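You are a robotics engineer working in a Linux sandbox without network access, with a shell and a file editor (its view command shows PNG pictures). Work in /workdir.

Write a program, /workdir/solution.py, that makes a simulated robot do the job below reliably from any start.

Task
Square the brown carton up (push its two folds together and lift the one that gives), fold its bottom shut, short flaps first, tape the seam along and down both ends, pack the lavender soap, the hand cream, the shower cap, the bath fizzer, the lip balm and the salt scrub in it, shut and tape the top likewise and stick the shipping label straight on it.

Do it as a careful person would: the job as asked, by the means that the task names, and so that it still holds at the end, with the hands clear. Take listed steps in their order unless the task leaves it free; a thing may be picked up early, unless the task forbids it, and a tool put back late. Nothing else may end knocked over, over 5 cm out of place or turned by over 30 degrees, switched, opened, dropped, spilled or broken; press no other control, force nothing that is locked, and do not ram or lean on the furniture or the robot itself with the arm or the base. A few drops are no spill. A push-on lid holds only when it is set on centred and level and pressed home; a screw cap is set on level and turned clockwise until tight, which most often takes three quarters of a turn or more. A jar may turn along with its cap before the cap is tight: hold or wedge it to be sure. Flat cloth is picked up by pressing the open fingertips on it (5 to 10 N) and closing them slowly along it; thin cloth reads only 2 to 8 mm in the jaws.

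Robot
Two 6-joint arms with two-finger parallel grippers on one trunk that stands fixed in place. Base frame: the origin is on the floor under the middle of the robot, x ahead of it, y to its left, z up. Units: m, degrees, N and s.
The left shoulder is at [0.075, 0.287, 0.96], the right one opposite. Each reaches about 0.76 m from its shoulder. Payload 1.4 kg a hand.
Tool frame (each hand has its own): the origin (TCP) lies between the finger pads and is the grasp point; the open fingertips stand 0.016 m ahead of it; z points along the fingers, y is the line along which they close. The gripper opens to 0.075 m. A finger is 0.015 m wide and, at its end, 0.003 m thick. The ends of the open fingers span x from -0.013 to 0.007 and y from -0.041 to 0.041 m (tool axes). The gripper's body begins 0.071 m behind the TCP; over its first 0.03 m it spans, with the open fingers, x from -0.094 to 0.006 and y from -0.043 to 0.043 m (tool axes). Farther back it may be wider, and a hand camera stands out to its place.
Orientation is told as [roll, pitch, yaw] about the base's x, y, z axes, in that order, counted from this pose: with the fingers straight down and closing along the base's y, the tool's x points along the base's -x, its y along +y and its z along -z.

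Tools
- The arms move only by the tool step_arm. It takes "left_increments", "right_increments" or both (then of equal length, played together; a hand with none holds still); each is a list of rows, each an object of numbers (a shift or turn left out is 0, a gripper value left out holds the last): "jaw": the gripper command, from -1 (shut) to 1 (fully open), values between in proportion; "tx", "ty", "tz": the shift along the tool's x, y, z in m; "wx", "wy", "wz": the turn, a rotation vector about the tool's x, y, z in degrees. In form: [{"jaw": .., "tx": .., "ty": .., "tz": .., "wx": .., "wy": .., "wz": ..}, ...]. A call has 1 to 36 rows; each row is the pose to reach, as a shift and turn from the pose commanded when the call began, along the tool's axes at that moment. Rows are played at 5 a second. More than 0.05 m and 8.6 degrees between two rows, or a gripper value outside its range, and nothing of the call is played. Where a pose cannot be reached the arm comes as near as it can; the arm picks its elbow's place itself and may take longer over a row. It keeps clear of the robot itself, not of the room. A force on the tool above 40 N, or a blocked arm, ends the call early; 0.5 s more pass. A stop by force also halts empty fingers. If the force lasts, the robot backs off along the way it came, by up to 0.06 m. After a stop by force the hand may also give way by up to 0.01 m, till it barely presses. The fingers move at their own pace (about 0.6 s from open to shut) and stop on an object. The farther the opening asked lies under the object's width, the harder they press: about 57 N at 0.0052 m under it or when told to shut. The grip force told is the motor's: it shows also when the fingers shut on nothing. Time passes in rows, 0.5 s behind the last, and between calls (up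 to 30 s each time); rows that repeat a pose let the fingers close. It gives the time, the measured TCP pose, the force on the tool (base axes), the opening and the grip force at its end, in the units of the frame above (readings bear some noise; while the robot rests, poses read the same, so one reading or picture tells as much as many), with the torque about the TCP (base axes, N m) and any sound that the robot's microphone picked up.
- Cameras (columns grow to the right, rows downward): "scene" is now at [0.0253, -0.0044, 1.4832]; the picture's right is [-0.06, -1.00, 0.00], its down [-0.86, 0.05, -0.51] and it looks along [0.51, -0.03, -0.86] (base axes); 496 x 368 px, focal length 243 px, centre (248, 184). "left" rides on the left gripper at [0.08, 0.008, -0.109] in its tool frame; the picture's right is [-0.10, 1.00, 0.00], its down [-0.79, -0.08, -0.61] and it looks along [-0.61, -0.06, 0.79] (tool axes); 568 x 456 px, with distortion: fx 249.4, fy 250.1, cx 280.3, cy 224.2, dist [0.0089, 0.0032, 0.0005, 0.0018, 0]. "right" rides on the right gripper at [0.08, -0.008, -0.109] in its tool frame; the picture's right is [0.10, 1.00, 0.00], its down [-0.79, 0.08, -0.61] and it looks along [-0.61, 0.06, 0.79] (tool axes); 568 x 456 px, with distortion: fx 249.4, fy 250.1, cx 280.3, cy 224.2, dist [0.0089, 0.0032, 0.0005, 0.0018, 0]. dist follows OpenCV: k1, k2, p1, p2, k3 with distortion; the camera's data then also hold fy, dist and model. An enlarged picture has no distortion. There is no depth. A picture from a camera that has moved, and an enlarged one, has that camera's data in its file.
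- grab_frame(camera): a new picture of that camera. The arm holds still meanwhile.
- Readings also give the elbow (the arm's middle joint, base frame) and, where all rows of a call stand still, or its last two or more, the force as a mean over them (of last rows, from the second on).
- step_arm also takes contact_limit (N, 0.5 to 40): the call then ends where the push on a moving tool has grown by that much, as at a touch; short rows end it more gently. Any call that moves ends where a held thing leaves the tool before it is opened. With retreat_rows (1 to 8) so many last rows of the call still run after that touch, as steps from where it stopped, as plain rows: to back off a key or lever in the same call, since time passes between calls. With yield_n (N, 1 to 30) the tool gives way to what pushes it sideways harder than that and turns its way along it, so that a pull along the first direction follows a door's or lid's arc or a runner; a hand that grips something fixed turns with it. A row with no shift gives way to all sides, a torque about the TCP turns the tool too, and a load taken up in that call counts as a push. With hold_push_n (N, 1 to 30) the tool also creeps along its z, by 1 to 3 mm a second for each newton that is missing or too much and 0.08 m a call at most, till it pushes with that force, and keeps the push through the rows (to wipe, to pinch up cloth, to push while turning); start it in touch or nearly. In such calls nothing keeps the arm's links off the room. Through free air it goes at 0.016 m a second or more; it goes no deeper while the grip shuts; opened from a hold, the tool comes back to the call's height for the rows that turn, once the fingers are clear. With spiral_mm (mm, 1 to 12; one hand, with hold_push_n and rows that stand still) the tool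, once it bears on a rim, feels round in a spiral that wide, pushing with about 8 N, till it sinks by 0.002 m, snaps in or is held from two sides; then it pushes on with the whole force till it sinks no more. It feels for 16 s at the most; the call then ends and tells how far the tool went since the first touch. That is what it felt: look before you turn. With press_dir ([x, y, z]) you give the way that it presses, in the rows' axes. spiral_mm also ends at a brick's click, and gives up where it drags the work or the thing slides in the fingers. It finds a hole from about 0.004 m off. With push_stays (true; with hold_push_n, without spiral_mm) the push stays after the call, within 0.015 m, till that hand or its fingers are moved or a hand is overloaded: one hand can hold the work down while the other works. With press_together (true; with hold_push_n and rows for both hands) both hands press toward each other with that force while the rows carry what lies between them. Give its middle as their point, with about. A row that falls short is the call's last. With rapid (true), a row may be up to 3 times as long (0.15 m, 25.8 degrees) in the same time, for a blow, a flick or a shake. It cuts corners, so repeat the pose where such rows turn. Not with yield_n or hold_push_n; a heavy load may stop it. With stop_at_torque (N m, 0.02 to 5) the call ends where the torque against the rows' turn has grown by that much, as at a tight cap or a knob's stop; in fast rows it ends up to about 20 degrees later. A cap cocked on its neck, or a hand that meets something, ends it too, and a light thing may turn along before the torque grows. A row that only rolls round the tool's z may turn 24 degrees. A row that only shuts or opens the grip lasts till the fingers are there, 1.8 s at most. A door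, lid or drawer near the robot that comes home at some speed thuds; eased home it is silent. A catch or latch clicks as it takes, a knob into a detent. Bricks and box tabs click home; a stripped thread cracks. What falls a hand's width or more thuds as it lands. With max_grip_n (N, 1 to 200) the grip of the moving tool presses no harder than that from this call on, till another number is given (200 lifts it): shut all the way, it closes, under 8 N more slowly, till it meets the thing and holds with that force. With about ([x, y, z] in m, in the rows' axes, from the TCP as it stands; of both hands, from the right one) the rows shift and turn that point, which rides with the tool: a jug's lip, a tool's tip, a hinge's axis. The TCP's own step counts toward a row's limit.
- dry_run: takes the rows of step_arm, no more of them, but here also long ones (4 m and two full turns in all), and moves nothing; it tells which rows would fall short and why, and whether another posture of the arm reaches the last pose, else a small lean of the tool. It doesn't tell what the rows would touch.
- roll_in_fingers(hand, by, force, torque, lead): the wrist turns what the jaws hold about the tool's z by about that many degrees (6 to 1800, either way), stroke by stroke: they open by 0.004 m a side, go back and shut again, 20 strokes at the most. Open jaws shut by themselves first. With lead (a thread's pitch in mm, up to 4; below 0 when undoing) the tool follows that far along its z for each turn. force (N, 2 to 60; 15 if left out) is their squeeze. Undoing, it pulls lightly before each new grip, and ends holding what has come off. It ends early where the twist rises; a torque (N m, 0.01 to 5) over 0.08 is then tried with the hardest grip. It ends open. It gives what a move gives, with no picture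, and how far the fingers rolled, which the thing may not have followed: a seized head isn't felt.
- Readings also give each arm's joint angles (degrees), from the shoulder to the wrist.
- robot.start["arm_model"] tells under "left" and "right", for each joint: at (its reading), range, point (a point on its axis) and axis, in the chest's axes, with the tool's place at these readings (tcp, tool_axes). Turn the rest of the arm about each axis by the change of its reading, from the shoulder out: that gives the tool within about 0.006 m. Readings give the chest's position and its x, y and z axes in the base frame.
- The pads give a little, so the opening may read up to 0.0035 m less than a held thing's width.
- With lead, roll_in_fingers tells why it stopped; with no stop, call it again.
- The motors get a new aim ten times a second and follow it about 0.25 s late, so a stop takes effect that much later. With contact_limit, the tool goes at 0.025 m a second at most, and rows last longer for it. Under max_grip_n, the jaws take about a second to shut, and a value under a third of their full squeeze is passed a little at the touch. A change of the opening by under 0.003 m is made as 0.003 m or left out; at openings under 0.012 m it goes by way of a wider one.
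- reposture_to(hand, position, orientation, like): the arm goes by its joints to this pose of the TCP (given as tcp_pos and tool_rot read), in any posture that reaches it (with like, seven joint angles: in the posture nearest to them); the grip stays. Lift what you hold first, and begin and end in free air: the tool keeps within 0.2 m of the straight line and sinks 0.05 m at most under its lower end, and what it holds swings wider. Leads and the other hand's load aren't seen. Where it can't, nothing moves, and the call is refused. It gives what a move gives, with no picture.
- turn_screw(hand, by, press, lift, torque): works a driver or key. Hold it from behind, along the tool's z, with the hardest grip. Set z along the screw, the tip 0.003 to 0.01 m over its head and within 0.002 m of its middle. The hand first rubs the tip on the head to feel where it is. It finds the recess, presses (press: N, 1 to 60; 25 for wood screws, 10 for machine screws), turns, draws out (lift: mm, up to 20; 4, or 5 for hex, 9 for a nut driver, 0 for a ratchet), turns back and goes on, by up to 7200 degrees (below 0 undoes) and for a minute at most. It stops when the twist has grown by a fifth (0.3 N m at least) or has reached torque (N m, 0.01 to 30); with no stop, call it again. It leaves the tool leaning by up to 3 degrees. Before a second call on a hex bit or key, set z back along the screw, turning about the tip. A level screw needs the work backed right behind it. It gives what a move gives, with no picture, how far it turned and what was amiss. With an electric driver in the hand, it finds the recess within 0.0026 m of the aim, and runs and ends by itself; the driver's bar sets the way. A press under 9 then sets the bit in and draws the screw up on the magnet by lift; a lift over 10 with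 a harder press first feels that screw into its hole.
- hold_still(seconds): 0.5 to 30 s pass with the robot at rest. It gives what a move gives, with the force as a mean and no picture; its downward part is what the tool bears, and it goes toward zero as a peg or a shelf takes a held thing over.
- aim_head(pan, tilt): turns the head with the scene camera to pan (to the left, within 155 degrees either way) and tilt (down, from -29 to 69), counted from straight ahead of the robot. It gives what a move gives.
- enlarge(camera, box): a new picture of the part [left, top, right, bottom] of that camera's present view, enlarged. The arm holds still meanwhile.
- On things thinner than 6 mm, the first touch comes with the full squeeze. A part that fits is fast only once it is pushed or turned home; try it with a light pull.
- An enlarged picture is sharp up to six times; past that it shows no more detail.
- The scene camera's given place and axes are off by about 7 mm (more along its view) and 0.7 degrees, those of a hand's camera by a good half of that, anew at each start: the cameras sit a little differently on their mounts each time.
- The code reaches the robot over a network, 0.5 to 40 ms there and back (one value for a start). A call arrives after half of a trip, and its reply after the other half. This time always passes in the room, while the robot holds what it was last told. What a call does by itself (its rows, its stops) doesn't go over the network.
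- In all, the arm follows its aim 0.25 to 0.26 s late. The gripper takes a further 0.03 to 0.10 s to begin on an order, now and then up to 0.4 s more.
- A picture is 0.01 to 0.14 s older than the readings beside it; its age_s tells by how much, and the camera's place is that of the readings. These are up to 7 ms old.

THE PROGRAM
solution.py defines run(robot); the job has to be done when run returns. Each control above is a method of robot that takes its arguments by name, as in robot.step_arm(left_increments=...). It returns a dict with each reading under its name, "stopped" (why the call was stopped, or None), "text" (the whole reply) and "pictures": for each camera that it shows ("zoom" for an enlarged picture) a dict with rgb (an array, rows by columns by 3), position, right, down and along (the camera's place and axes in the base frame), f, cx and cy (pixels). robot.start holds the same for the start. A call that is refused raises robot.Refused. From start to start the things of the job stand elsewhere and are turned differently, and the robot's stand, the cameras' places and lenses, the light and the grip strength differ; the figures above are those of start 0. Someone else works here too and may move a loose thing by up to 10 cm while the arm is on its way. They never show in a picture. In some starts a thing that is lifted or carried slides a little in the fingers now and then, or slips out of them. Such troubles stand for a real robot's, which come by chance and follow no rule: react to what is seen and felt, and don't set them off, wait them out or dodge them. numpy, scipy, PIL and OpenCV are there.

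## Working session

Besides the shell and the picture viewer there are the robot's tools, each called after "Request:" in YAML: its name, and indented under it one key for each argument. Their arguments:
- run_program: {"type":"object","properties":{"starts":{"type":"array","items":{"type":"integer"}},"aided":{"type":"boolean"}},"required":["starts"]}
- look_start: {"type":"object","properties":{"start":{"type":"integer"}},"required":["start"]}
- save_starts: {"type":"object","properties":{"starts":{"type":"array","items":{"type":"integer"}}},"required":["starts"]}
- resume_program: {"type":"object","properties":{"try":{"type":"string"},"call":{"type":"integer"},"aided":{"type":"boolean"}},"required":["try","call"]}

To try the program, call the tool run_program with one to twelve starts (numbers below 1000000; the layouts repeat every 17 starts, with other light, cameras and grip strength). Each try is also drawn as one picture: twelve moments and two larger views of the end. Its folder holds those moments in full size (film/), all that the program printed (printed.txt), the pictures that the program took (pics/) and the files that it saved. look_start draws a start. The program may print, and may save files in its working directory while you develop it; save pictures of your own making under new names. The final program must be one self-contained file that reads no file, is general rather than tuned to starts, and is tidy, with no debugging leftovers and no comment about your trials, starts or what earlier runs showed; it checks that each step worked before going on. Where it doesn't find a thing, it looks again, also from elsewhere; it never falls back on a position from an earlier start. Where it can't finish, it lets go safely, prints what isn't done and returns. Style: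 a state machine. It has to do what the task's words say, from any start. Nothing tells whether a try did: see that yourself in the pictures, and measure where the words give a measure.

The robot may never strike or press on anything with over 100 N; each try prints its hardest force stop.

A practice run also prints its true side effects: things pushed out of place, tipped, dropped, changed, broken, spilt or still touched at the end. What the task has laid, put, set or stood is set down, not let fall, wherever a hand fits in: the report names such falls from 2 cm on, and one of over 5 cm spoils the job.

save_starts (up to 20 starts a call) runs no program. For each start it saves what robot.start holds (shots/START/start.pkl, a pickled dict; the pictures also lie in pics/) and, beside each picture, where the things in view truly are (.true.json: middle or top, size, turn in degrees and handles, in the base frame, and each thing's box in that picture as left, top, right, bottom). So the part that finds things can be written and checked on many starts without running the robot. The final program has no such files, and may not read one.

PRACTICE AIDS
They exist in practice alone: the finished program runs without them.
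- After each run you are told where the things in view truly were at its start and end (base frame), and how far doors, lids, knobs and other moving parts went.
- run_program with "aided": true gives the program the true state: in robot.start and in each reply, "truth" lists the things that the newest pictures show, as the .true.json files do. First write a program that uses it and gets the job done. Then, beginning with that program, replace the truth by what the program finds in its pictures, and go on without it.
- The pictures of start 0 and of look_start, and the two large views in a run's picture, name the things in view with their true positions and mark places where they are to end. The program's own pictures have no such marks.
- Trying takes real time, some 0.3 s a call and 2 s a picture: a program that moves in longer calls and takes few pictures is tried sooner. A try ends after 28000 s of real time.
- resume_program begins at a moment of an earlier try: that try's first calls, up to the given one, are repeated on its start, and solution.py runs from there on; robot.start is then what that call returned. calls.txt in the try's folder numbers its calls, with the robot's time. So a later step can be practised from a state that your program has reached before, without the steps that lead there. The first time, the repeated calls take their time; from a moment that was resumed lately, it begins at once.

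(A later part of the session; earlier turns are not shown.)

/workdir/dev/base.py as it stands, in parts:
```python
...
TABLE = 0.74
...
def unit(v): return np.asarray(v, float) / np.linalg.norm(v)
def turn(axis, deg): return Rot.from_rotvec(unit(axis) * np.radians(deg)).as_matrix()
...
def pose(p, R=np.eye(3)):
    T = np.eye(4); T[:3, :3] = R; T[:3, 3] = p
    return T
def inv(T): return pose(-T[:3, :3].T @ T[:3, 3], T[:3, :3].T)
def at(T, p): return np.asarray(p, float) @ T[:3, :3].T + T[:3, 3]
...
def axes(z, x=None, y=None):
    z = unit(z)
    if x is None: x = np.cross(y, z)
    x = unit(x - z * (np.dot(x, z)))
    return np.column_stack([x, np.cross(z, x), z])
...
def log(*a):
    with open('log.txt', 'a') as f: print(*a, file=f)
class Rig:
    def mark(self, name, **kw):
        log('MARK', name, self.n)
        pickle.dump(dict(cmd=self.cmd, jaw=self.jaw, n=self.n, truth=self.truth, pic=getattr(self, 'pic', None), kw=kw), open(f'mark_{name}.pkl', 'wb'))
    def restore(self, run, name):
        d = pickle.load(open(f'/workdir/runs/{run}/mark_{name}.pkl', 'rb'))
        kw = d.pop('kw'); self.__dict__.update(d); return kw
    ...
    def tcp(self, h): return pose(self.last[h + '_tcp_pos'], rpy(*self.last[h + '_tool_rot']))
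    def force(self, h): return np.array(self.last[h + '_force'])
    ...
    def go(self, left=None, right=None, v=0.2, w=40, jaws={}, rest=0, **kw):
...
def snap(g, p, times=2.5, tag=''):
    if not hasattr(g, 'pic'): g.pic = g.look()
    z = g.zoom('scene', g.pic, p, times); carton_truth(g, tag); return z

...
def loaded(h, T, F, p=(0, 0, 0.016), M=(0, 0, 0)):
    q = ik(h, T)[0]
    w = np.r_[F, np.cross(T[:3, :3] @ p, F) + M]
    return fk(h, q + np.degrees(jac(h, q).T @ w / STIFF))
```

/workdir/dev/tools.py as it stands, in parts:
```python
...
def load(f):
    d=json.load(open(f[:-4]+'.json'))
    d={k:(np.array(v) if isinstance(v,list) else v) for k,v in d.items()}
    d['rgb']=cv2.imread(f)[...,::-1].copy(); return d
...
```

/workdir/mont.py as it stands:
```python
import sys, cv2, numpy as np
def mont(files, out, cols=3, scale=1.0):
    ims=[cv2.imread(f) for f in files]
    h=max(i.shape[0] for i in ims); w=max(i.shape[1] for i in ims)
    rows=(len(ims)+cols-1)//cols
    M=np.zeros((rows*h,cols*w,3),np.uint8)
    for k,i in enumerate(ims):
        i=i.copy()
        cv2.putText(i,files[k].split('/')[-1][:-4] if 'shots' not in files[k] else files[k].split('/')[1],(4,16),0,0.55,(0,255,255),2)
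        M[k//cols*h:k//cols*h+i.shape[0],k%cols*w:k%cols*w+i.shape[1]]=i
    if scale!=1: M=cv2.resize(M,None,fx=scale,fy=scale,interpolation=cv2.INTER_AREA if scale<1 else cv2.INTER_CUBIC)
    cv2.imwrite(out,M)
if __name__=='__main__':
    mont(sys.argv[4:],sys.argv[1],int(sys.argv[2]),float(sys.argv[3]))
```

```bash
cd /workdir; ls; ls dev runs; cat dev/base.py
```

```text
__pycache__
dev
last.sh
mont.py
pics
runs
shots
solution.py
start0
dev:
base.py
e1.py
e2.py
e3.py
e4.py
e5.py
e6.py
e7.py
mk.sh
tools.py

runs:
002_start1
003_start3
004_start3
005_start3
006_start3
007_start3
008_start3
009_start0
009_start1
009_start10
009_start11
009_start12
009_start2
009_start4
009_start5
009_start6
009_start7
009_start8
009_start9
010_start11
011_start11
import numpy as np, cv2, json, time
from scipy.spatial.transform import Rotation as Rot
np.set_printoptions(precision=4, suppress=True, linewidth=160)
HANDS = ('left', 'right')
SIDE = {'left': 1.0, 'right': -1.0}
R0 = np.diag([-1., 1, -1])
T0 = np.array([[0., 0, 1], [0, 1, 0], [-1, 0, 0]])
X, Y, Z = np.eye(3)
TABLE = 0.74
def V(*a): return np.array(a, float)
def unit(v): return np.asarray(v, float) / np.linalg.norm(v)
def turn(axis, deg): return Rot.from_rotvec(unit(axis) * np.radians(deg)).as_matrix()
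def rpy(r, p, y): return Rot.from_euler('xyz', [r, p, y], degrees=True).as_matrix() @ R0
def to_rpy(R): return Rot.from_matrix(R @ R0).as_euler('xyz', degrees=True)
def pose(p, R=np.eye(3)):
    T = np.eye(4); T[:3, :3] = R; T[:3, 3] = p
    return T
def inv(T): return pose(-T[:3, :3].T @ T[:3, 3], T[:3, :3].T)
def at(T, p): return np.asarray(p, float) @ T[:3, :3].T + T[:3, 3]
def shifted(T, d): return pose(T[:3, 3] + d, T[:3, :3])
def about(T, point, axis, deg):
    R = turn(axis, deg)
    return pose(point + R @ (T[:3, 3] - point), R @ T[:3, :3])
def axes(z, x=None, y=None):
    z = unit(z)
    if x is None: x = np.cross(y, z)
    x = unit(x - z * (np.dot(x, z)))
    return np.column_stack([x, np.cross(z, x), z])
def gap(A, B):
    return np.linalg.norm(A[:3, 3] - B[:3, 3]), np.degrees(Rot.from_matrix(A[:3, :3].T @ B[:3, :3]).magnitude())
def blend(A, B, s):
    w = Rot.from_matrix(A[:3, :3].T @ B[:3, :3]).as_rotvec()
    return pose(A[:3, 3] + s * (B[:3, 3] - A[:3, 3]), A[:3, :3] @ Rot.from_rotvec(w * s).as_matrix())
def wrap(d): return (d + 180) % 360 - 180
LIM = np.array([[-148, 173], [-88, 118], [2, 175], [-88, 88], [2, 178], [-118, 118.]])
def fk(hand, q, chain=False):
    s = SIDE[hand]
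    R = turn(Z, -s * q[0]); p = V(0.06, 0.3 * s, 0.96) + R @ V(0.02, 0, 0); pts = [p]
    R = R @ turn(Y, q[1]); p = p + R @ V(0, 0, 0.264); pts.append(p)
    R = R @ turn(Y, q[2] - 90); p = p + R @ V(0.245, 0, 0.06); pts.append(p)
    R = R @ turn(Y, q[3]); p = p + R @ V(0.074, 0, 0); pts.append(p)
    R = R @ turn(Z, s * (q[4] - 90)) @ turn(X, -s * q[5]) @ T0
    T = pose(p + R @ V(0.044, 0, 0.1663), R)
    return (T, pts) if chain else T
def ik(hand, T):
    s = SIDE[hand]; R = T[:3, :3]
    w = T[:3, 3] - R @ V(0.044, 0, 0.1663) - V(0.06, 0.3 * s, 0.96)
    a = np.degrees(np.arctan2(w[1], w[0]))
    M = turn(Z, -a) @ R @ T0.T
    psi = np.degrees(np.arcsin(np.clip(M[1, 0], -1, 1)))
    phi = np.degrees(np.arctan2(-M[2, 0], M[0, 0]))
    rho = np.degrees(np.arctan2(-M[1, 2], M[1, 1]))
    r = np.hypot(w[0], w[1]) - 0.02 - 0.074 * np.cos(np.radians(phi)); h = w[2] + 0.074 * np.sin(np.radians(phi))
    d = np.hypot(r, h); l1, l2 = 0.264, np.hypot(0.245, 0.06)
    c = (l1 * l1 + d * d - l2 * l2) / (2 * l1 * d); e = (l1 * l1 + l2 * l2 - d * d) / (2 * l1 * l2)
    q2 = np.degrees(np.arctan2(r, h) - np.arccos(np.clip(c, -1, 1)))
    q4 = 180 - np.degrees(np.arccos(np.clip(e, -1, 1))) + np.degrees(np.arctan2(0.06, 0.245))
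    q = V(-s * a, q2, q4, wrap(phi - q2 - q4 + 90), 90 + s * psi, -s * rho)
    room = min(np.min(q - LIM[:, 0]), np.min(LIM[:, 1] - q), (l1 + l2 - d) * 1000)
    return q, room
CAM = {}
for h, sg in SIDE.items():
    CAM[h] = pose([0.08, 0.008 * sg, -0.109], axes([-0.611, -0.063 * sg, 0.789], x=V(-0.1 * sg, 0.995, 0)))
def cam_pose(pic): return pose(pic['position'], np.column_stack([pic['right'], pic['down'], pic['along']]))
def proj(pic, p):
    d = at(inv(cam_pose(pic)), p)
    return np.stack([pic['cx'] + pic['f'] * d[..., 0] / d[..., 2], pic['cy'] + pic.get('fy', pic['f']) * d[..., 1] / d[..., 2]], -1)
def nearest(line, T):
    fine = [blend(a, b, s) for a, b in zip(line, line[1:]) for s in np.linspace(0, 1, 11)]
    return min(fine, key=lambda F: np.hypot(*(np.array(gap(F, T)) * (1, 0.002))))
import pickle, os
def log(*a):
    with open('log.txt', 'a') as f: print(*a, file=f)
class Rig:
    def mark(self, name, **kw):
        log('MARK', name, self.n)
        pickle.dump(dict(cmd=self.cmd, jaw=self.jaw, n=self.n, truth=self.truth, pic=getattr(self, 'pic', None), kw=kw), open(f'mark_{name}.pkl', 'wb'))
    def restore(self, run, name):
        d = pickle.load(open(f'/workdir/runs/{run}/mark_{name}.pkl', 'rb'))
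        kw = d.pop('kw'); self.__dict__.update(d); return kw
    def __init__(self, robot):
        self.robot = robot; self.last = robot.start
        self.cmd = {h: self.tcp(h) for h in HANDS}
        self.jaw = {h: self.last[h + '_width'] / 0.0375 - 1 for h in HANDS}
        self.truth = {}; self.n = 0
    def tcp(self, h): return pose(self.last[h + '_tcp_pos'], rpy(*self.last[h + '_tool_rot']))
    def force(self, h): return np.array(self.last[h + '_force'])
    def joints(self, h): return np.delete(self.last[h + '_joint angles'], 2)
    def width(self, h): return self.last[h + '_width']
    def call(self, name, **kw):
        r = getattr(self.robot, name)(**kw); self.n += 1
        if 'left_tcp_pos' in r: self.last = r
        if 'truth' in r and r['pictures']:
            self.fresh = r['truth']
            for t in r['truth']: self.truth[t['name']] = t
            with open('truth.pkl', 'ab') as f: pickle.dump((self.n, name, r['truth']), f)
        return r
    def play(self, paths, jaws={}, **kw):
        n = max(len(p) for p in paths.values())
        for a in range(0, n, 36):
            args = {}; ends = {}; starts = dict(self.cmd)
            for h, P in paths.items():
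                Ti = inv(self.cmd[h]); rows = []
                for k in range(a, min(a + 36, n)):
                    ends[h] = P[min(k, len(P) - 1)]
                    D = Ti @ ends[h]; w = Rot.from_matrix(D[:3, :3]).as_rotvec(degrees=True)
                    rows.append(dict(zip(('tx', 'ty', 'tz', 'wx', 'wy', 'wz'), map(float, (*D[:3, 3], *w)))))
                    if h in jaws: rows[-1]['jaw'] = float(jaws[h])
                args[h + '_increments'] = rows
            r = self.call('step_arm', **args, **kw)
            self.jaw.update(jaws)
            self.cmd.update(ends)
            if not r['stopped']:
                with open('rec.pkl', 'ab') as f: pickle.dump((self.n, dict(self.cmd), {k: v for k, v in r.items() if k not in ('pictures', 'truth', 'text')}), f)
            extra = [l for l in r['text'].split('\n') if not l.startswith(('t:', 'stops so far', 'left_', 'right_', 'chest', 'head', 'left joints', 'right joints'))]
            if extra or r['stopped']: log('   call', self.n, '|', ' / '.join(extra).replace("the force on the tool changed by as much as was asked; the commanded pose now lies on the row's line, as far along as the tool got", 'CONTACT'))
            if r['stopped']:
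                for h, P in paths.items():
                    line = [starts[h]] + [P[min(k, len(P) - 1)] for k in range(a, min(a + 36, n))]
                    self.cmd[h] = nearest(line, self.tcp(h)) if "row's line" in r['stopped'] else self.tcp(h)
                return r
        return r
    def go(self, left=None, right=None, v=0.2, w=40, jaws={}, rest=0, **kw):
        goals = {h: (g if isinstance(g, list) else [g]) for h, g in zip(HANDS, (left, right)) if g is not None}
        m = max(len(g) for g in goals.values()); paths = {h: [] for h in goals}; cur = dict(self.cmd)
        for i in range(m):
            nxt = {h: g[min(i, len(g) - 1)] for h, g in goals.items()}
            n = int(np.ceil(max(max(np.array(gap(cur[h], nxt[h])) * 5 / (v, w)) for h in goals) - 1e-6)) or 1
            for h in goals:
                paths[h] += [blend(cur[h], nxt[h], k / n) for k in range(1, n + 1)]; cur[h] = nxt[h]
        for h in goals: paths[h] += [paths[h][-1]] * rest
        return self.play(paths, jaws, **kw)
    def swing(self, left=None, right=None, jaws={}, v=0.22, w=40, **kw):
        paths = {}
        for h, g in zip(HANDS, (left, right)):
            if g is None: continue
            qa = ik(h, self.cmd[h])[0]; qb, room = ik(h, g)
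            if room < 0: log('   UNREACHABLE', h, qb, room)
            fine = [fk(h, qa + (qb - qa) * s) for s in np.linspace(0, 1, 11)]
            n = int(np.ceil(10 * max(max(np.array(gap(a, b)) * 5 / (v, w)) for a, b in zip(fine, fine[1:])))) or 1
            paths[h] = [fk(h, qa + (qb - qa) * k / n) for k in range(1, n)] + [g]
        return self.play(paths, jaws, **kw)
    def grip(self, h, width, n=4, **kw):
        return self.play({h: [self.cmd[h]] * n}, {h: np.clip(width / 0.0375 - 1, -1, 1)}, **kw)
    def look(self, cam='scene'): return self.call('grab_frame', camera=cam)['pictures'][cam]
    def zoom(self, cam, pic, p, times):
        u, v = proj(pic, p); H, W = pic['rgb'].shape[:2]; a, b = W / times / 2, H / times / 2
        u = np.clip(u, a, W - a); v = np.clip(v, b, H - b)
        return self.call('enlarge', camera=cam, box=[int(u - a), int(v - b), int(u + a), int(v + b)])['pictures']['zoom']
    def show(self, tag='', hands=HANDS):
        for h in hands:
            T = self.tcp(h); C = self.cmd[h]
            log(f'[{self.n}] t={self.last["t"]} {tag} {h[0]} p', (T[:3, 3] * 1000).round().astype(int), 'off', ((T[:3, 3] - C[:3, 3]) * 1000).round(1), Rot.from_matrix(T[:3, :3] @ C[:3, :3].T).as_rotvec(degrees=True).round(1), 'F', self.force(h), 'w', self.width(h))
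PARK = {h: pose([0.1, 0.62 * s, 1.0], rpy(0, 0, 60 * s)) for h, s in SIDE.items()}
def view_pose(h, eye, target, lo=-180, hi=180):
    best = None
    for spin in np.arange(lo, hi, 10):
        Rc = axes(np.array(target) - eye, x=V(0.01, 0.02, 1) + X * 0.3) @ turn(Z, spin) @ turn(X, -20)
        T = pose(eye, Rc) @ inv(CAM[h]); room = ik(h, T)[1]
        low = at(T, [[0, 0.04, 0.016], [0, -0.04, 0.016], [-0.1, 0.045, -0.07], [-0.1, -0.045, -0.07]])[:, 2].min()
        if low > 0.82 and (best is None or room > best[0]): best = room, T
    return best
def carton_truth(g, tag=''):
    out = []
    for t in g.fresh:
        if t['name'].startswith('brown carton') and 'now' in t: out.append(f"{''.join(w[0] for w in t['name'][13:].replace(' flap','').replace('bottom','Bottom').replace('top','Top').split())}={t['now']:.1f}")
        elif t['name'].startswith('brown carton'): out.append(f"{t['name'][13:]}:{t.get('centre', t.get('top'))}y{t['yaw']:.0f}t{t.get('tilt','')}")
        elif 'tape' in t['name'] and 'gun' not in t['name']: out.append(str({k: v for k, v in t.items() if k != 'box'}))
    log('  ', tag, ' '.join(sorted(out)))
def snap(g, p, times=2.5, tag=''):
    if not hasattr(g, 'pic'): g.pic = g.look()
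    z = g.zoom('scene', g.pic, p, times); carton_truth(g, tag); return z

def jac(h, q):
    T = fk(h, q); J = np.zeros((6, 6))
    for i in range(6):
        U = fk(h, q + 0.01 * np.eye(6)[i])
        J[:, i] = np.r_[U[:3, 3] - T[:3, 3], Rot.from_matrix(U[:3, :3] @ T[:3, :3].T).as_rotvec()] / np.radians(0.01)
    return J
STIFF = V(350, 330, 330, 17, 17, 10)
def loaded(h, T, F, p=(0, 0, 0.016), M=(0, 0, 0)):
    q = ik(h, T)[0]
    w = np.r_[F, np.cross(T[:3, :3] @ p, F) + M]
    return fk(h, q + np.degrees(jac(h, q).T @ w / STIFF))
```

```bash
cd /workdir; cat dev/e7.py; cat last.sh; cat dev/mk.sh; cat dev/tools.py; cat runs/011_start11/log.txt
```

```text
def run(robot):
    g=Rig(robot); g.restore('010_start11','table')
    C=pose([0.426,0.149,TABLE],turn(Z,11)); ex,ey=C[:3,0],C[:3,1]
    def tip(p,R): return pose(at(C,p)-R[:,2]*0.016,R)
    def where(h): return at(inv(C),at(g.tcp(h),[0,0,0.016]))
    RL=axes(-Z*np.cos(.7)-ey*np.sin(.7),x=-ex); RR=axes(-Z*np.cos(.7)+ey*np.sin(.7),x=-ex)
    zl,zr=where('left')[2],where('right')[2]
    mid=at(C,[0,-0.07,0.05])
    for dl,dr in ((0.0015,0.0055),(0.0015,0.0075),(0.0015,0.0095),(0.0035,0.0085)):
        cl,cr=zl+dl,zr+dr
        g.go(tip([0,0.125,cl+0.006],RL),tip([0,-0.275,cr+0.006],RR),v=0.05)
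        for k in range(3):
            g.go(tip([0,0.125-0.004*k,cl],RL),tip([0,-0.275+0.005*k,cr],RR),v=0.05)
            cl+=0.7*(zl+dl-where('left')[2]); cr+=0.7*(zr+dr-where('right')[2])
        A,B=tip([0,0.108,cl],RL),tip([0,-0.252,cr],RR)
        g.go(A,B,v=0.03,rest=1); log('in',where('left'),where('right'),g.force('left'),g.force('right'))
        for F in (20,38):
            g.go(loaded('left',A,-ey*F-Z*F*0.1),loaded('right',B,ey*F-Z*F*0.03),v=0.03,rest=3); log(F,where('left'),where('right'),g.force('left'),g.force('right'))
            if where('right')[2]>0.02: break
        snap(g,mid)
        if where('right')[2]>0.02: break
        g.go(A,B,v=0.03)
#!/bin/bash
# usage: last.sh cols scale [skip] ; prints log + montage of program's pictures
cd /workdir; R=$(ls -d runs/* | sort -V | tail -1); echo $R; date; cat $R/log.txt
python3 mont.py pics/m.png ${1:-4} ${2:-1} $(ls $R/pics/*.png | grep -v '/000_' | tail -n +${3:-1} | head -${4:-100})
#!/bin/bash
cd /workdir/dev; cat "$@" > ../solution.py; python3 -m py_compile ../solution.py
exec(open('/workdir/dev/base.py').read())
import glob
def load(f):
    d=json.load(open(f[:-4]+'.json'))
    d={k:(np.array(v) if isinstance(v,list) else v) for k,v in d.items()}
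    d['rgb']=cv2.imread(f)[...,::-1].copy(); return d
def ortho(pic,T,xr,yr,res=0.0005,grid=0.01):
    xs=np.arange(*xr,res); ys=np.arange(yr[1],yr[0],-res)
    G=np.stack([*np.meshgrid(xs,ys),np.zeros((len(ys),len(xs)))],-1)
    uv=proj(pic,at(T,G)).astype(np.float32)-0.5
    im=cv2.remap(pic['rgb'],uv[...,0],uv[...,1],cv2.INTER_CUBIC)
    if grid:
        o=im.copy()
        for x in np.arange(np.ceil(xr[0]/grid),xr[1]/grid):
            c=int(round((x*grid-xr[0])/res)); cv2.line(o,(c,0),(c,9999),(0,0,255) if x%5 else (0,255,0),1)
            if x%5==0: cv2.putText(im,'%d'%round(x*grid*1000),(c+2,12),0,0.45,(0,0,0),2); cv2.putText(o,'%d'%round(x*grid*1000),(c+2,12),0,0.45,(0,0,0),2)
        for y in np.arange(np.ceil(yr[0]/grid),yr[1]/grid):
            c=int(round((yr[1]-y*grid)/res)); cv2.line(o,(0,c),(9999,c),(0,0,255) if y%5 else (0,255,0),1)
            if y%5==0: cv2.putText(im,'%d'%round(y*grid*1000),(2,c-2),0,0.45,(0,0,0),2); cv2.putText(o,'%d'%round(y*grid*1000),(2,c-2),0,0.45,(0,0,0),2)
        im=cv2.addWeighted(im,0.7,o,0.3,0)
    return im
def save(f,im): cv2.imwrite(f,im[...,::-1])
def recs(run):
    out=[]
    with open(f'/workdir/runs/{run}/rec.pkl','rb') as f:
        while True:
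            try: out.append(pickle.load(f))
            except EOFError: return out
def lastrun(): return sorted(os.listdir('/workdir/runs'))[-1]
in [-0.0004  0.1103  0.0017] [-0.0011 -0.2563  0.0026] [1.6 5.4 2.5] [ 3.8 -2.6 -1.3]
20 [-0.0016  0.1068  0.0027] [-0.0002 -0.2513  0.0041] [-4.4 16.6  3.2] [  0.9 -16.2  -0.1]
38 [-0.0018  0.1036  0.0037] [-0.0006 -0.2475  0.0045] [-5.4 30.6  3.9] [  2.1 -29.4   0.3]
    bT=0.0 bw=178.0 fT=0.0 inside:[0.384, 0.139, 0.819]y-79t lB=0.0 lT=0.0 lw=2.0 rB=0.0 rw=2.0
in [-0.0005  0.1108  0.0016] [-0.0005 -0.2565  0.0073] [1.5 5.4 2.2] [ 4.4 -2.  -1.6]
20 [-0.0009  0.107   0.0027] [ 0.0007 -0.2517  0.0097] [-3.2 16.7  4. ] [  1.  -15.6   0.9]
38 [-0.002   0.104   0.0036] [-0.     -0.2474  0.0107] [-4.  28.6  5.9] [  7.7 -29.4   1.6]
    bB=0.0 bT=0.0 bw=177.6 inside:[0.385, 0.139, 0.819]y-79t lB=0.0 lT=0.0 lw=2.4 rB=0.0 rw=2.4
in [-0.0006  0.11    0.0018] [-0.0008 -0.2575  0.0084] [1.8 3.7 1.4] [ 3.5 -3.3 -0.6]
20 [-0.0015  0.1068  0.003 ] [-0.0012 -0.2522  0.0101] [-2.6 16.5  1.9] [  7.1 -16.6   0.1]
38 [-0.0025  0.1037  0.0039] [-0.0018 -0.2477  0.0126] [-5.4 28.4  1.4] [  2.9 -29.4   0.6]
    bB=0.0 bw=177.2 fB=0.1 inside:[0.385, 0.139, 0.819]y-79t lB=0.0 lT=0.0 lw=2.8 rB=0.0 rw=2.8
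in [-0.0009  0.1107  0.0038] [-0.0006 -0.2565  0.0081] [0.8 3.1 0.3] [ 0.  -3.1 -0.2]
20 [-0.0016  0.107   0.0052] [-0.001  -0.2516  0.0091] [-5.  15.8  0.9] [  6.7 -15.8   0.2]
38 [-0.0032  0.1042  0.0063] [-0.0016 -0.247   0.0118] [-7.5 27.4 -0.5] [  6.7 -28.6   1.1]
    bB=0.0 bw=177.2 fB=0.1 inside:[0.385, 0.14, 0.819]y-78t lB=0.0 lT=0.0 lw=2.8 rB=0.0 rw=2.8
```

```bash
cd /workdir; ls runs/009_start11/pics runs/009_start11; python3 -c "
import pickle
d=pickle.load(open('runs/009_start11/things.pkl','rb'))
for t in (d.values() if isinstance(d,dict) else d): print({k:v for k,v in t.items() if k!='box'})
"; ./last.sh 2 1.5 >/dev/null
```

```text
runs/009_start11:
calls.txt
film
film.png
pics
printed.txt
rec.pkl
solution.py
things.pkl
truth.pkl

runs/009_start11/pics:
000_left.json
000_left.png
000_right.json
000_right.png
000_scene.json
000_scene.png
004_scene.json
004_scene.png
005_zoom.json
005_zoom.png
006_zoom.json
006_zoom.png
007_zoom.json
007_zoom.png
{'name': 'lavender soap', 'centre': [0.336, -0.424, 0.758], 'size': [0.075, 0.048, 0.028], 'yaw': -1.0, 'tilt': 0, 'foot_top_z': [0.744, 0.772]}
{'name': 'brown carton inside', 'top': [0.382, 0.14, 0.818], 'size': [0.208, 0.138], 'yaw': -79.0}
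{'name': 'hand cream', 'centre': [0.356, -0.34, 0.759], 'size': [0.1, 0.032, 0.03], 'yaw': -7.0, 'tilt': 0, 'foot_top_z': [0.744, 0.774]}
{'name': 'shower cap', 'centre': [0.342, -0.254, 0.757], 'size': [0.06, 0.045, 0.026], 'yaw': -1.0, 'tilt': 0, 'foot_top_z': [0.744, 0.77]}
{'name': 'bath fizzer', 'centre': [0.457, -0.262, 0.762], 'size': [0.042, 0.042, 0.036], 'yaw': -7.0, 'tilt': 0, 'foot_top_z': [0.744, 0.78]}
{'name': 'lip balm', 'centre': [0.459, -0.347, 0.754], 'size': [0.04, 0.04, 0.02], 'yaw': -4.0, 'tilt': 0, 'foot_top_z': [0.744, 0.764]}
{'name': 'salt scrub', 'centre': [0.441, -0.428, 0.762], 'size': [0.048, 0.048, 0.036], 'yaw': -4.0, 'tilt': 0, 'foot_top_z': [0.744, 0.78]}
{'name': 'shipping label', 'centre': [0.589, 0.221, 0.815], 'size': [0.076, 0.114, 0.0], 'yaw': -99.0, 'tilt': 0, 'foot_top_z': [0.814, 0.816]}
```

View /workdir/start0/pics/000_scene.png

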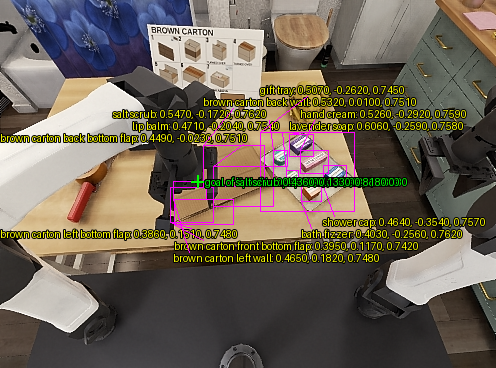

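View /workdir/pics/m.png

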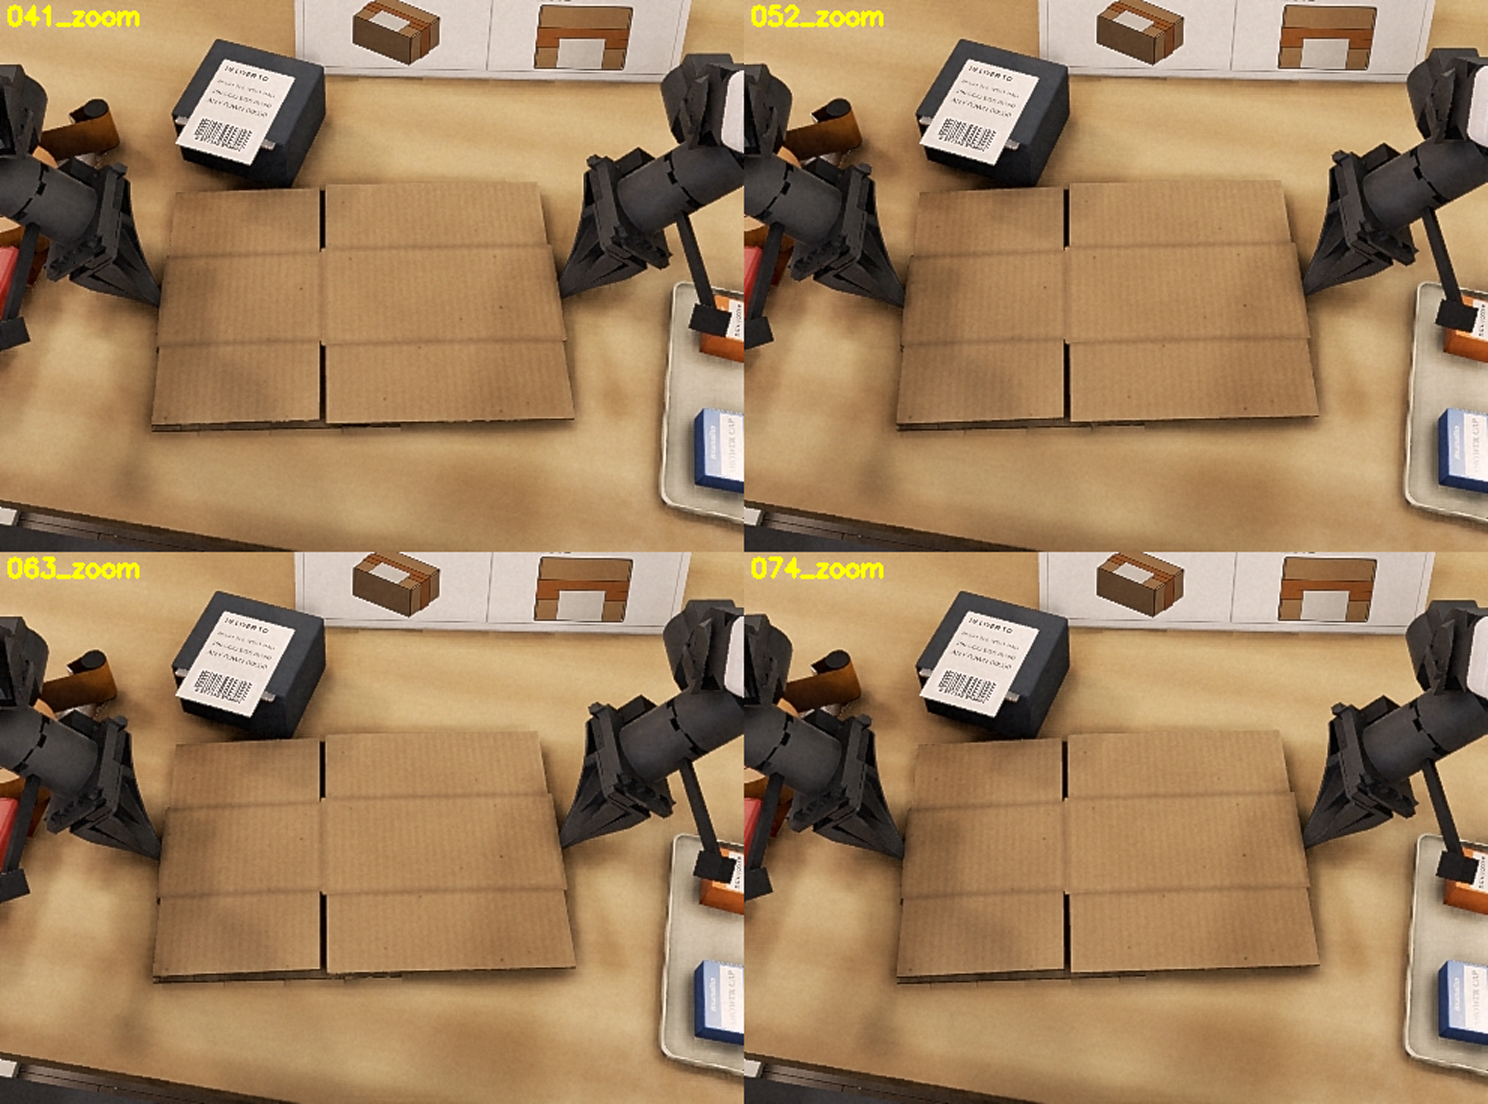

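```bash
cd /workdir/dev; cat > e8.py <<'EOF'
def run(robot):
    g=Rig(robot); g.restore('010_start11','table')
    C=pose([0.426,0.149,TABLE],turn(Z,11)); ex,ey=C[:3,0],C[:3,1]
    def tip(p,R): return pose(at(C,p)-R[:,2]*0.016,R)
    def where(h): return at(inv(C),at(g.tcp(h),[0,0,0.016]))
    RL=axes(-Z*np.cos(.7)-ey*np.sin(.7),x=-ex); RR=axes(-Z*np.cos(.7)+ey*np.sin(.7),x=-ex)
    zl,zr=where('left')[2],where('right')[2]
    mid=at(C,[0,-0.07,0.05])
    dl,dr=0.0015,0.0075
    cl,cr=zl+dl,zr+dr
    g.go(tip([0,0.125,cl+0.006],RL),tip([0,-0.275,cr+0.006],RR),v=0.05)
    for k in range(3):
        g.go(tip([0,0.125-0.004*k,cl],RL),tip([0,-0.275+0.005*k,cr],RR),v=0.05)
        cl+=0.7*(zl+dl-where('left')[2]); cr+=0.7*(zr+dr-where('right')[2])
    A,B=tip([0,0.108,cl],RL),tip([0,-0.252,cr],RR)
    g.go(A,B,v=0.03,rest=1); log('in',where('left'),where('right'),g.force('left'),g.force('right'))
    for th,F in ((2,32),(4,32),(6,30),(10,25),(15,18),(25,12),(40,8),(55,6)):
        t=np.radians(th)
        B=tip([0,-0.252+0.15*(1-np.cos(t)),cr+0.15*(np.sin(t)-0.035)],RR)
        d=unit(ey*(0.22+0.15*np.cos(t))-Z*0.15*np.sin(t)*0.5)
        g.go(loaded('left',A,-ey*F-Z*F*0.1),loaded('right',B,d*F),v=0.04,rest=2); log(th,F,where('left'),where('right'),g.force('left'),g.force('right'))
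        snap(g,mid)
        g.mark('a%d'%th)
EOF
./mk.sh base.py e8.py
```

```text
(no output)
```

Request:
resume_program:
  try: "010_start11"
  call: 24
  aided: true

```text
start 11: the program ran to its end; ended at 55 s after 21 calls; force stops 0; side effects: pc carton is still touched; pc carton right is still touched; pc carton back is still touched; pc carton left is still touched; picture: runs/012_start11/film.png
truly, at the start (base frame, m): lavender soap middle [0.336, -0.424, 0.758], turned -1.0 degrees; brown carton inside top [0.382, 0.14, 0.818], turned -79.0 degrees; hand cream middle [0.356, -0.34, 0.759], turned -7.0 degrees; shower cap middle [0.342, -0.254, 0.757], turned -1.0 degrees; bath fizzer middle [0.457, -0.262, 0.762], turned -7.0 degrees; lip balm middle [0.459, -0.347, 0.754], turned -4.0 degrees; salt scrub middle [0.441, -0.428, 0.762], turned -4.0 degrees; shipping label middle [0.589, 0.221, 0.815], turned -99.0 degrees; brown carton front bottom flap middle [0.339, 0.132, 0.742], turned to 0.0 degrees (shut 90.0, open 0.0); brown carton back bottom flap middle [0.367, -0.015, 0.751], turned to 0.0 degrees (shut 90.0, open 0.0); brown carton left bottom flap middle [0.336, 0.167, 0.748], turned to 0.0 degrees (shut 90.0, open 0.0); brown carton right bottom flap middle [0.377, -0.049, 0.744], turned to -0.0 degrees (shut 90.0, open 0.0); gift tray middle [0.391, -0.342, 0.745], turned -4.0 degrees; brown carton back wall middle [0.454, 0.001, 0.751], turned to 178.0 degrees (shut 90.0, open 0.0); brown carton left wall middle [0.419, 0.183, 0.748], turned to 2.0 degrees (shut 90.0, open 0.0); brown carton right wall middle [0.461, -0.034, 0.744], turned to 2.0 degrees (shut 90.0, open 0.0)
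truly, at the end (base frame, m): brown carton middle [0.427, 0.148, 0.742], turned -79.0 degrees; brown carton inside top [0.384, 0.139, 0.819], turned -79.0 degrees; hand cream middle [0.356, -0.34, 0.759], turned -7.0 degrees; shower cap middle [0.342, -0.254, 0.757], turned -1.0 degrees; bath fizzer middle [0.457, -0.262, 0.762], turned -7.0 degrees; lip balm middle [0.459, -0.347, 0.754], turned -4.0 degrees; salt scrub middle [0.441, -0.428, 0.762], turned -4.0 degrees; shipping label middle [0.593, 0.22, 0.828], turned -99.0 degrees; brown carton left wall middle [0.414, 0.216, 0.808], turned to 56.0 degrees (shut 90.0, open 0.0); brown carton right wall middle [0.457, -0.003, 0.805], turned to 56.0 degrees (shut 90.0, open 0.0); brown carton left top flap middle [0.497, 0.232, 0.808], turned to 0.0 degrees (shut 90.0, open 0.0); brown carton left bottom flap middle [0.331, 0.2, 0.808], turned to 0.0 degrees (shut 90.0, open 0.0); brown carton back wall middle [0.443, 0.065, 0.87], turned to 124.0 degrees (shut 90.0, open 0.0); brown carton right top flap middle [0.54, 0.014, 0.805], turned to -0.0 degrees (shut 90.0, open 0.0); brown carton right bottom flap middle [0.373, -0.019, 0.805], turned to -0.0 degrees (shut 90.0, open 0.0); brown carton front top flap middle [0.514, 0.165, 0.742], turned to 0.0 degrees (shut 90.0, open 0.0)
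truly, parts that move: brown carton front bottom flap turns from 90 (shut) to 0 (open) degrees: 0 at the start, 0 to 0 on the way, 0 at the end; brown carton back bottom flap turns from 90 (shut) to 0 (open) degrees: 0 at the start, 0 to 0 on the way, 0 at the end; brown carton left bottom flap turns from 90 (shut) to 0 (open) degrees: 0 at the start, 0 to 0 on the way, 0 at the end; brown carton right bottom flap turns from 90 (shut) to 0 (open) degrees: -0 at the start, -0 to -0 on the way, -0 at the end; brown carton back wall turns from 90 (shut) to 0 (open) degrees: 178 at the start, 124 to 178 on the way, 124 at the end; brown carton left wall turns from 90 (shut) to 0 (open) degrees: 2 at the start, 2 to 56 on the way, 56 at the end; brown carton right wall turns from 90 (shut) to 0 (open) degrees: 2 at the start, 2 to 56 on the way, 56 at the end; brown carton left top flap turns from 90 (shut) to 0 (open) degrees: 0 at the start, 0 to 0 on the way, 0 at the end
```

```bash
cd /workdir; ./last.sh 4 0.75
```

```text
runs/012_start11
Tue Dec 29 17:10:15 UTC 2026
in [-0.0005  0.111   0.0015] [-0.0008 -0.2561  0.0055] [1.  6.9 4.2] [ 3.7 -2.3 -1.6]
2 32 [-0.0015  0.1056  0.0032] [-0.0008 -0.248   0.008 ] [-6.8 24.7  5. ] [  3.6 -24.3  -0.4]
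    :[0.427, 0.149, 0.742]y-79t0 bT=0.0 bw=177.8 fT=0.0 inside:[0.383, 0.14, 0.819]y-79t lB=0.0 lT=0.0 lw=2.2 rB=-0.0 rw=2.2
MARK a2 31
4 32 [-0.0015  0.1056  0.0032] [-0.0005 -0.2477  0.0109] [-6.6 25.1  5. ] [  4.3 -24.5  -1.3]
    :[0.427, 0.149, 0.742]y-79t0 bT=0.0 bw=176.9 fT=0.0 inside:[0.383, 0.14, 0.819]y-79t lB=0.0 lT=0.0 lw=3.1 rB=-0.0 rw=3.1
MARK a4 33
6 30 [-0.0012  0.1058  0.0031] [-0.0003 -0.2479  0.0159] [-3.4 25.3  4.9] [  4.1 -24.   -0.7]
    :[0.427, 0.149, 0.742]y-79t0 bT=0.0 bw=174.9 fT=0.0 inside:[0.384, 0.14, 0.819]y-79t lB=0.0 lT=0.0 lw=5.1 rB=-0.0 rw=5.1
MARK a6 35
10 25 [-0.001   0.1066  0.0028] [ 0.0006 -0.2484  0.0266] [-3.7 20.7  4.5] [  7.7 -19.5   0.5]
    :[0.427, 0.148, 0.742]y-79t0 bT=0.0 bw=170.6 fT=0.0 inside:[0.384, 0.14, 0.819]y-79t lB=0.0 lT=0.0 lw=9.4 rB=-0.0 rw=9.4
MARK a10 37
15 18 [-0.0007  0.1076  0.0024] [ 0.0002 -0.2475  0.0389] [-5.1 16.6  5.3] [  6.  -15.3   0.7]
    :[0.427, 0.148, 0.742]y-79t0 bT=0.0 bw=166.5 fT=0.0 inside:[0.384, 0.14, 0.819]y-79t lB=0.0 lT=0.0 lw=13.5 rB=-0.0 rw=13.5
MARK a15 39
25 12 [-0.0004  0.1088  0.0022] [ 0.0007 -0.2409  0.0626] [-4.  11.6  2.9] [  4.8 -11.5   2.4]
    :[0.427, 0.148, 0.742]y-79t0 bT=0.0 bw=156.8 fT=0.0 inside:[0.384, 0.14, 0.819]y-79t lB=0.0 lT=0.0 lw=23.2 rB=-0.0 rw=23.2
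MARK a25 41
40 8 [-0.0002  0.1093  0.0019] [ 0.0006 -0.2202  0.0979] [-2.8  8.5  4.8] [ 1.3 -9.2  4.1]
    :[0.427, 0.148, 0.742]y-79t0 bB=0.0 bT=0.0 bw=140.9 inside:[0.384, 0.14, 0.819]y-79t lB=0.0 lT=0.0 lw=39.0 rB=-0.0 rw=39.1
MARK a40 43
55 6 [-0.0001  0.1097  0.0017] [-0.     -0.1889  0.128 ] [-3.4  6.5  5. ] [ 2.5 -6.2  5.5]
    :[0.427, 0.148, 0.742]y-79t0 bT=0.0 bw=124.0 inside:[0.384, 0.139, 0.819]y-79t lB=0.0 lT=0.0 lw=56.0 rB=-0.0 rT=-0.0 rw=56.0
MARK a55 45
```

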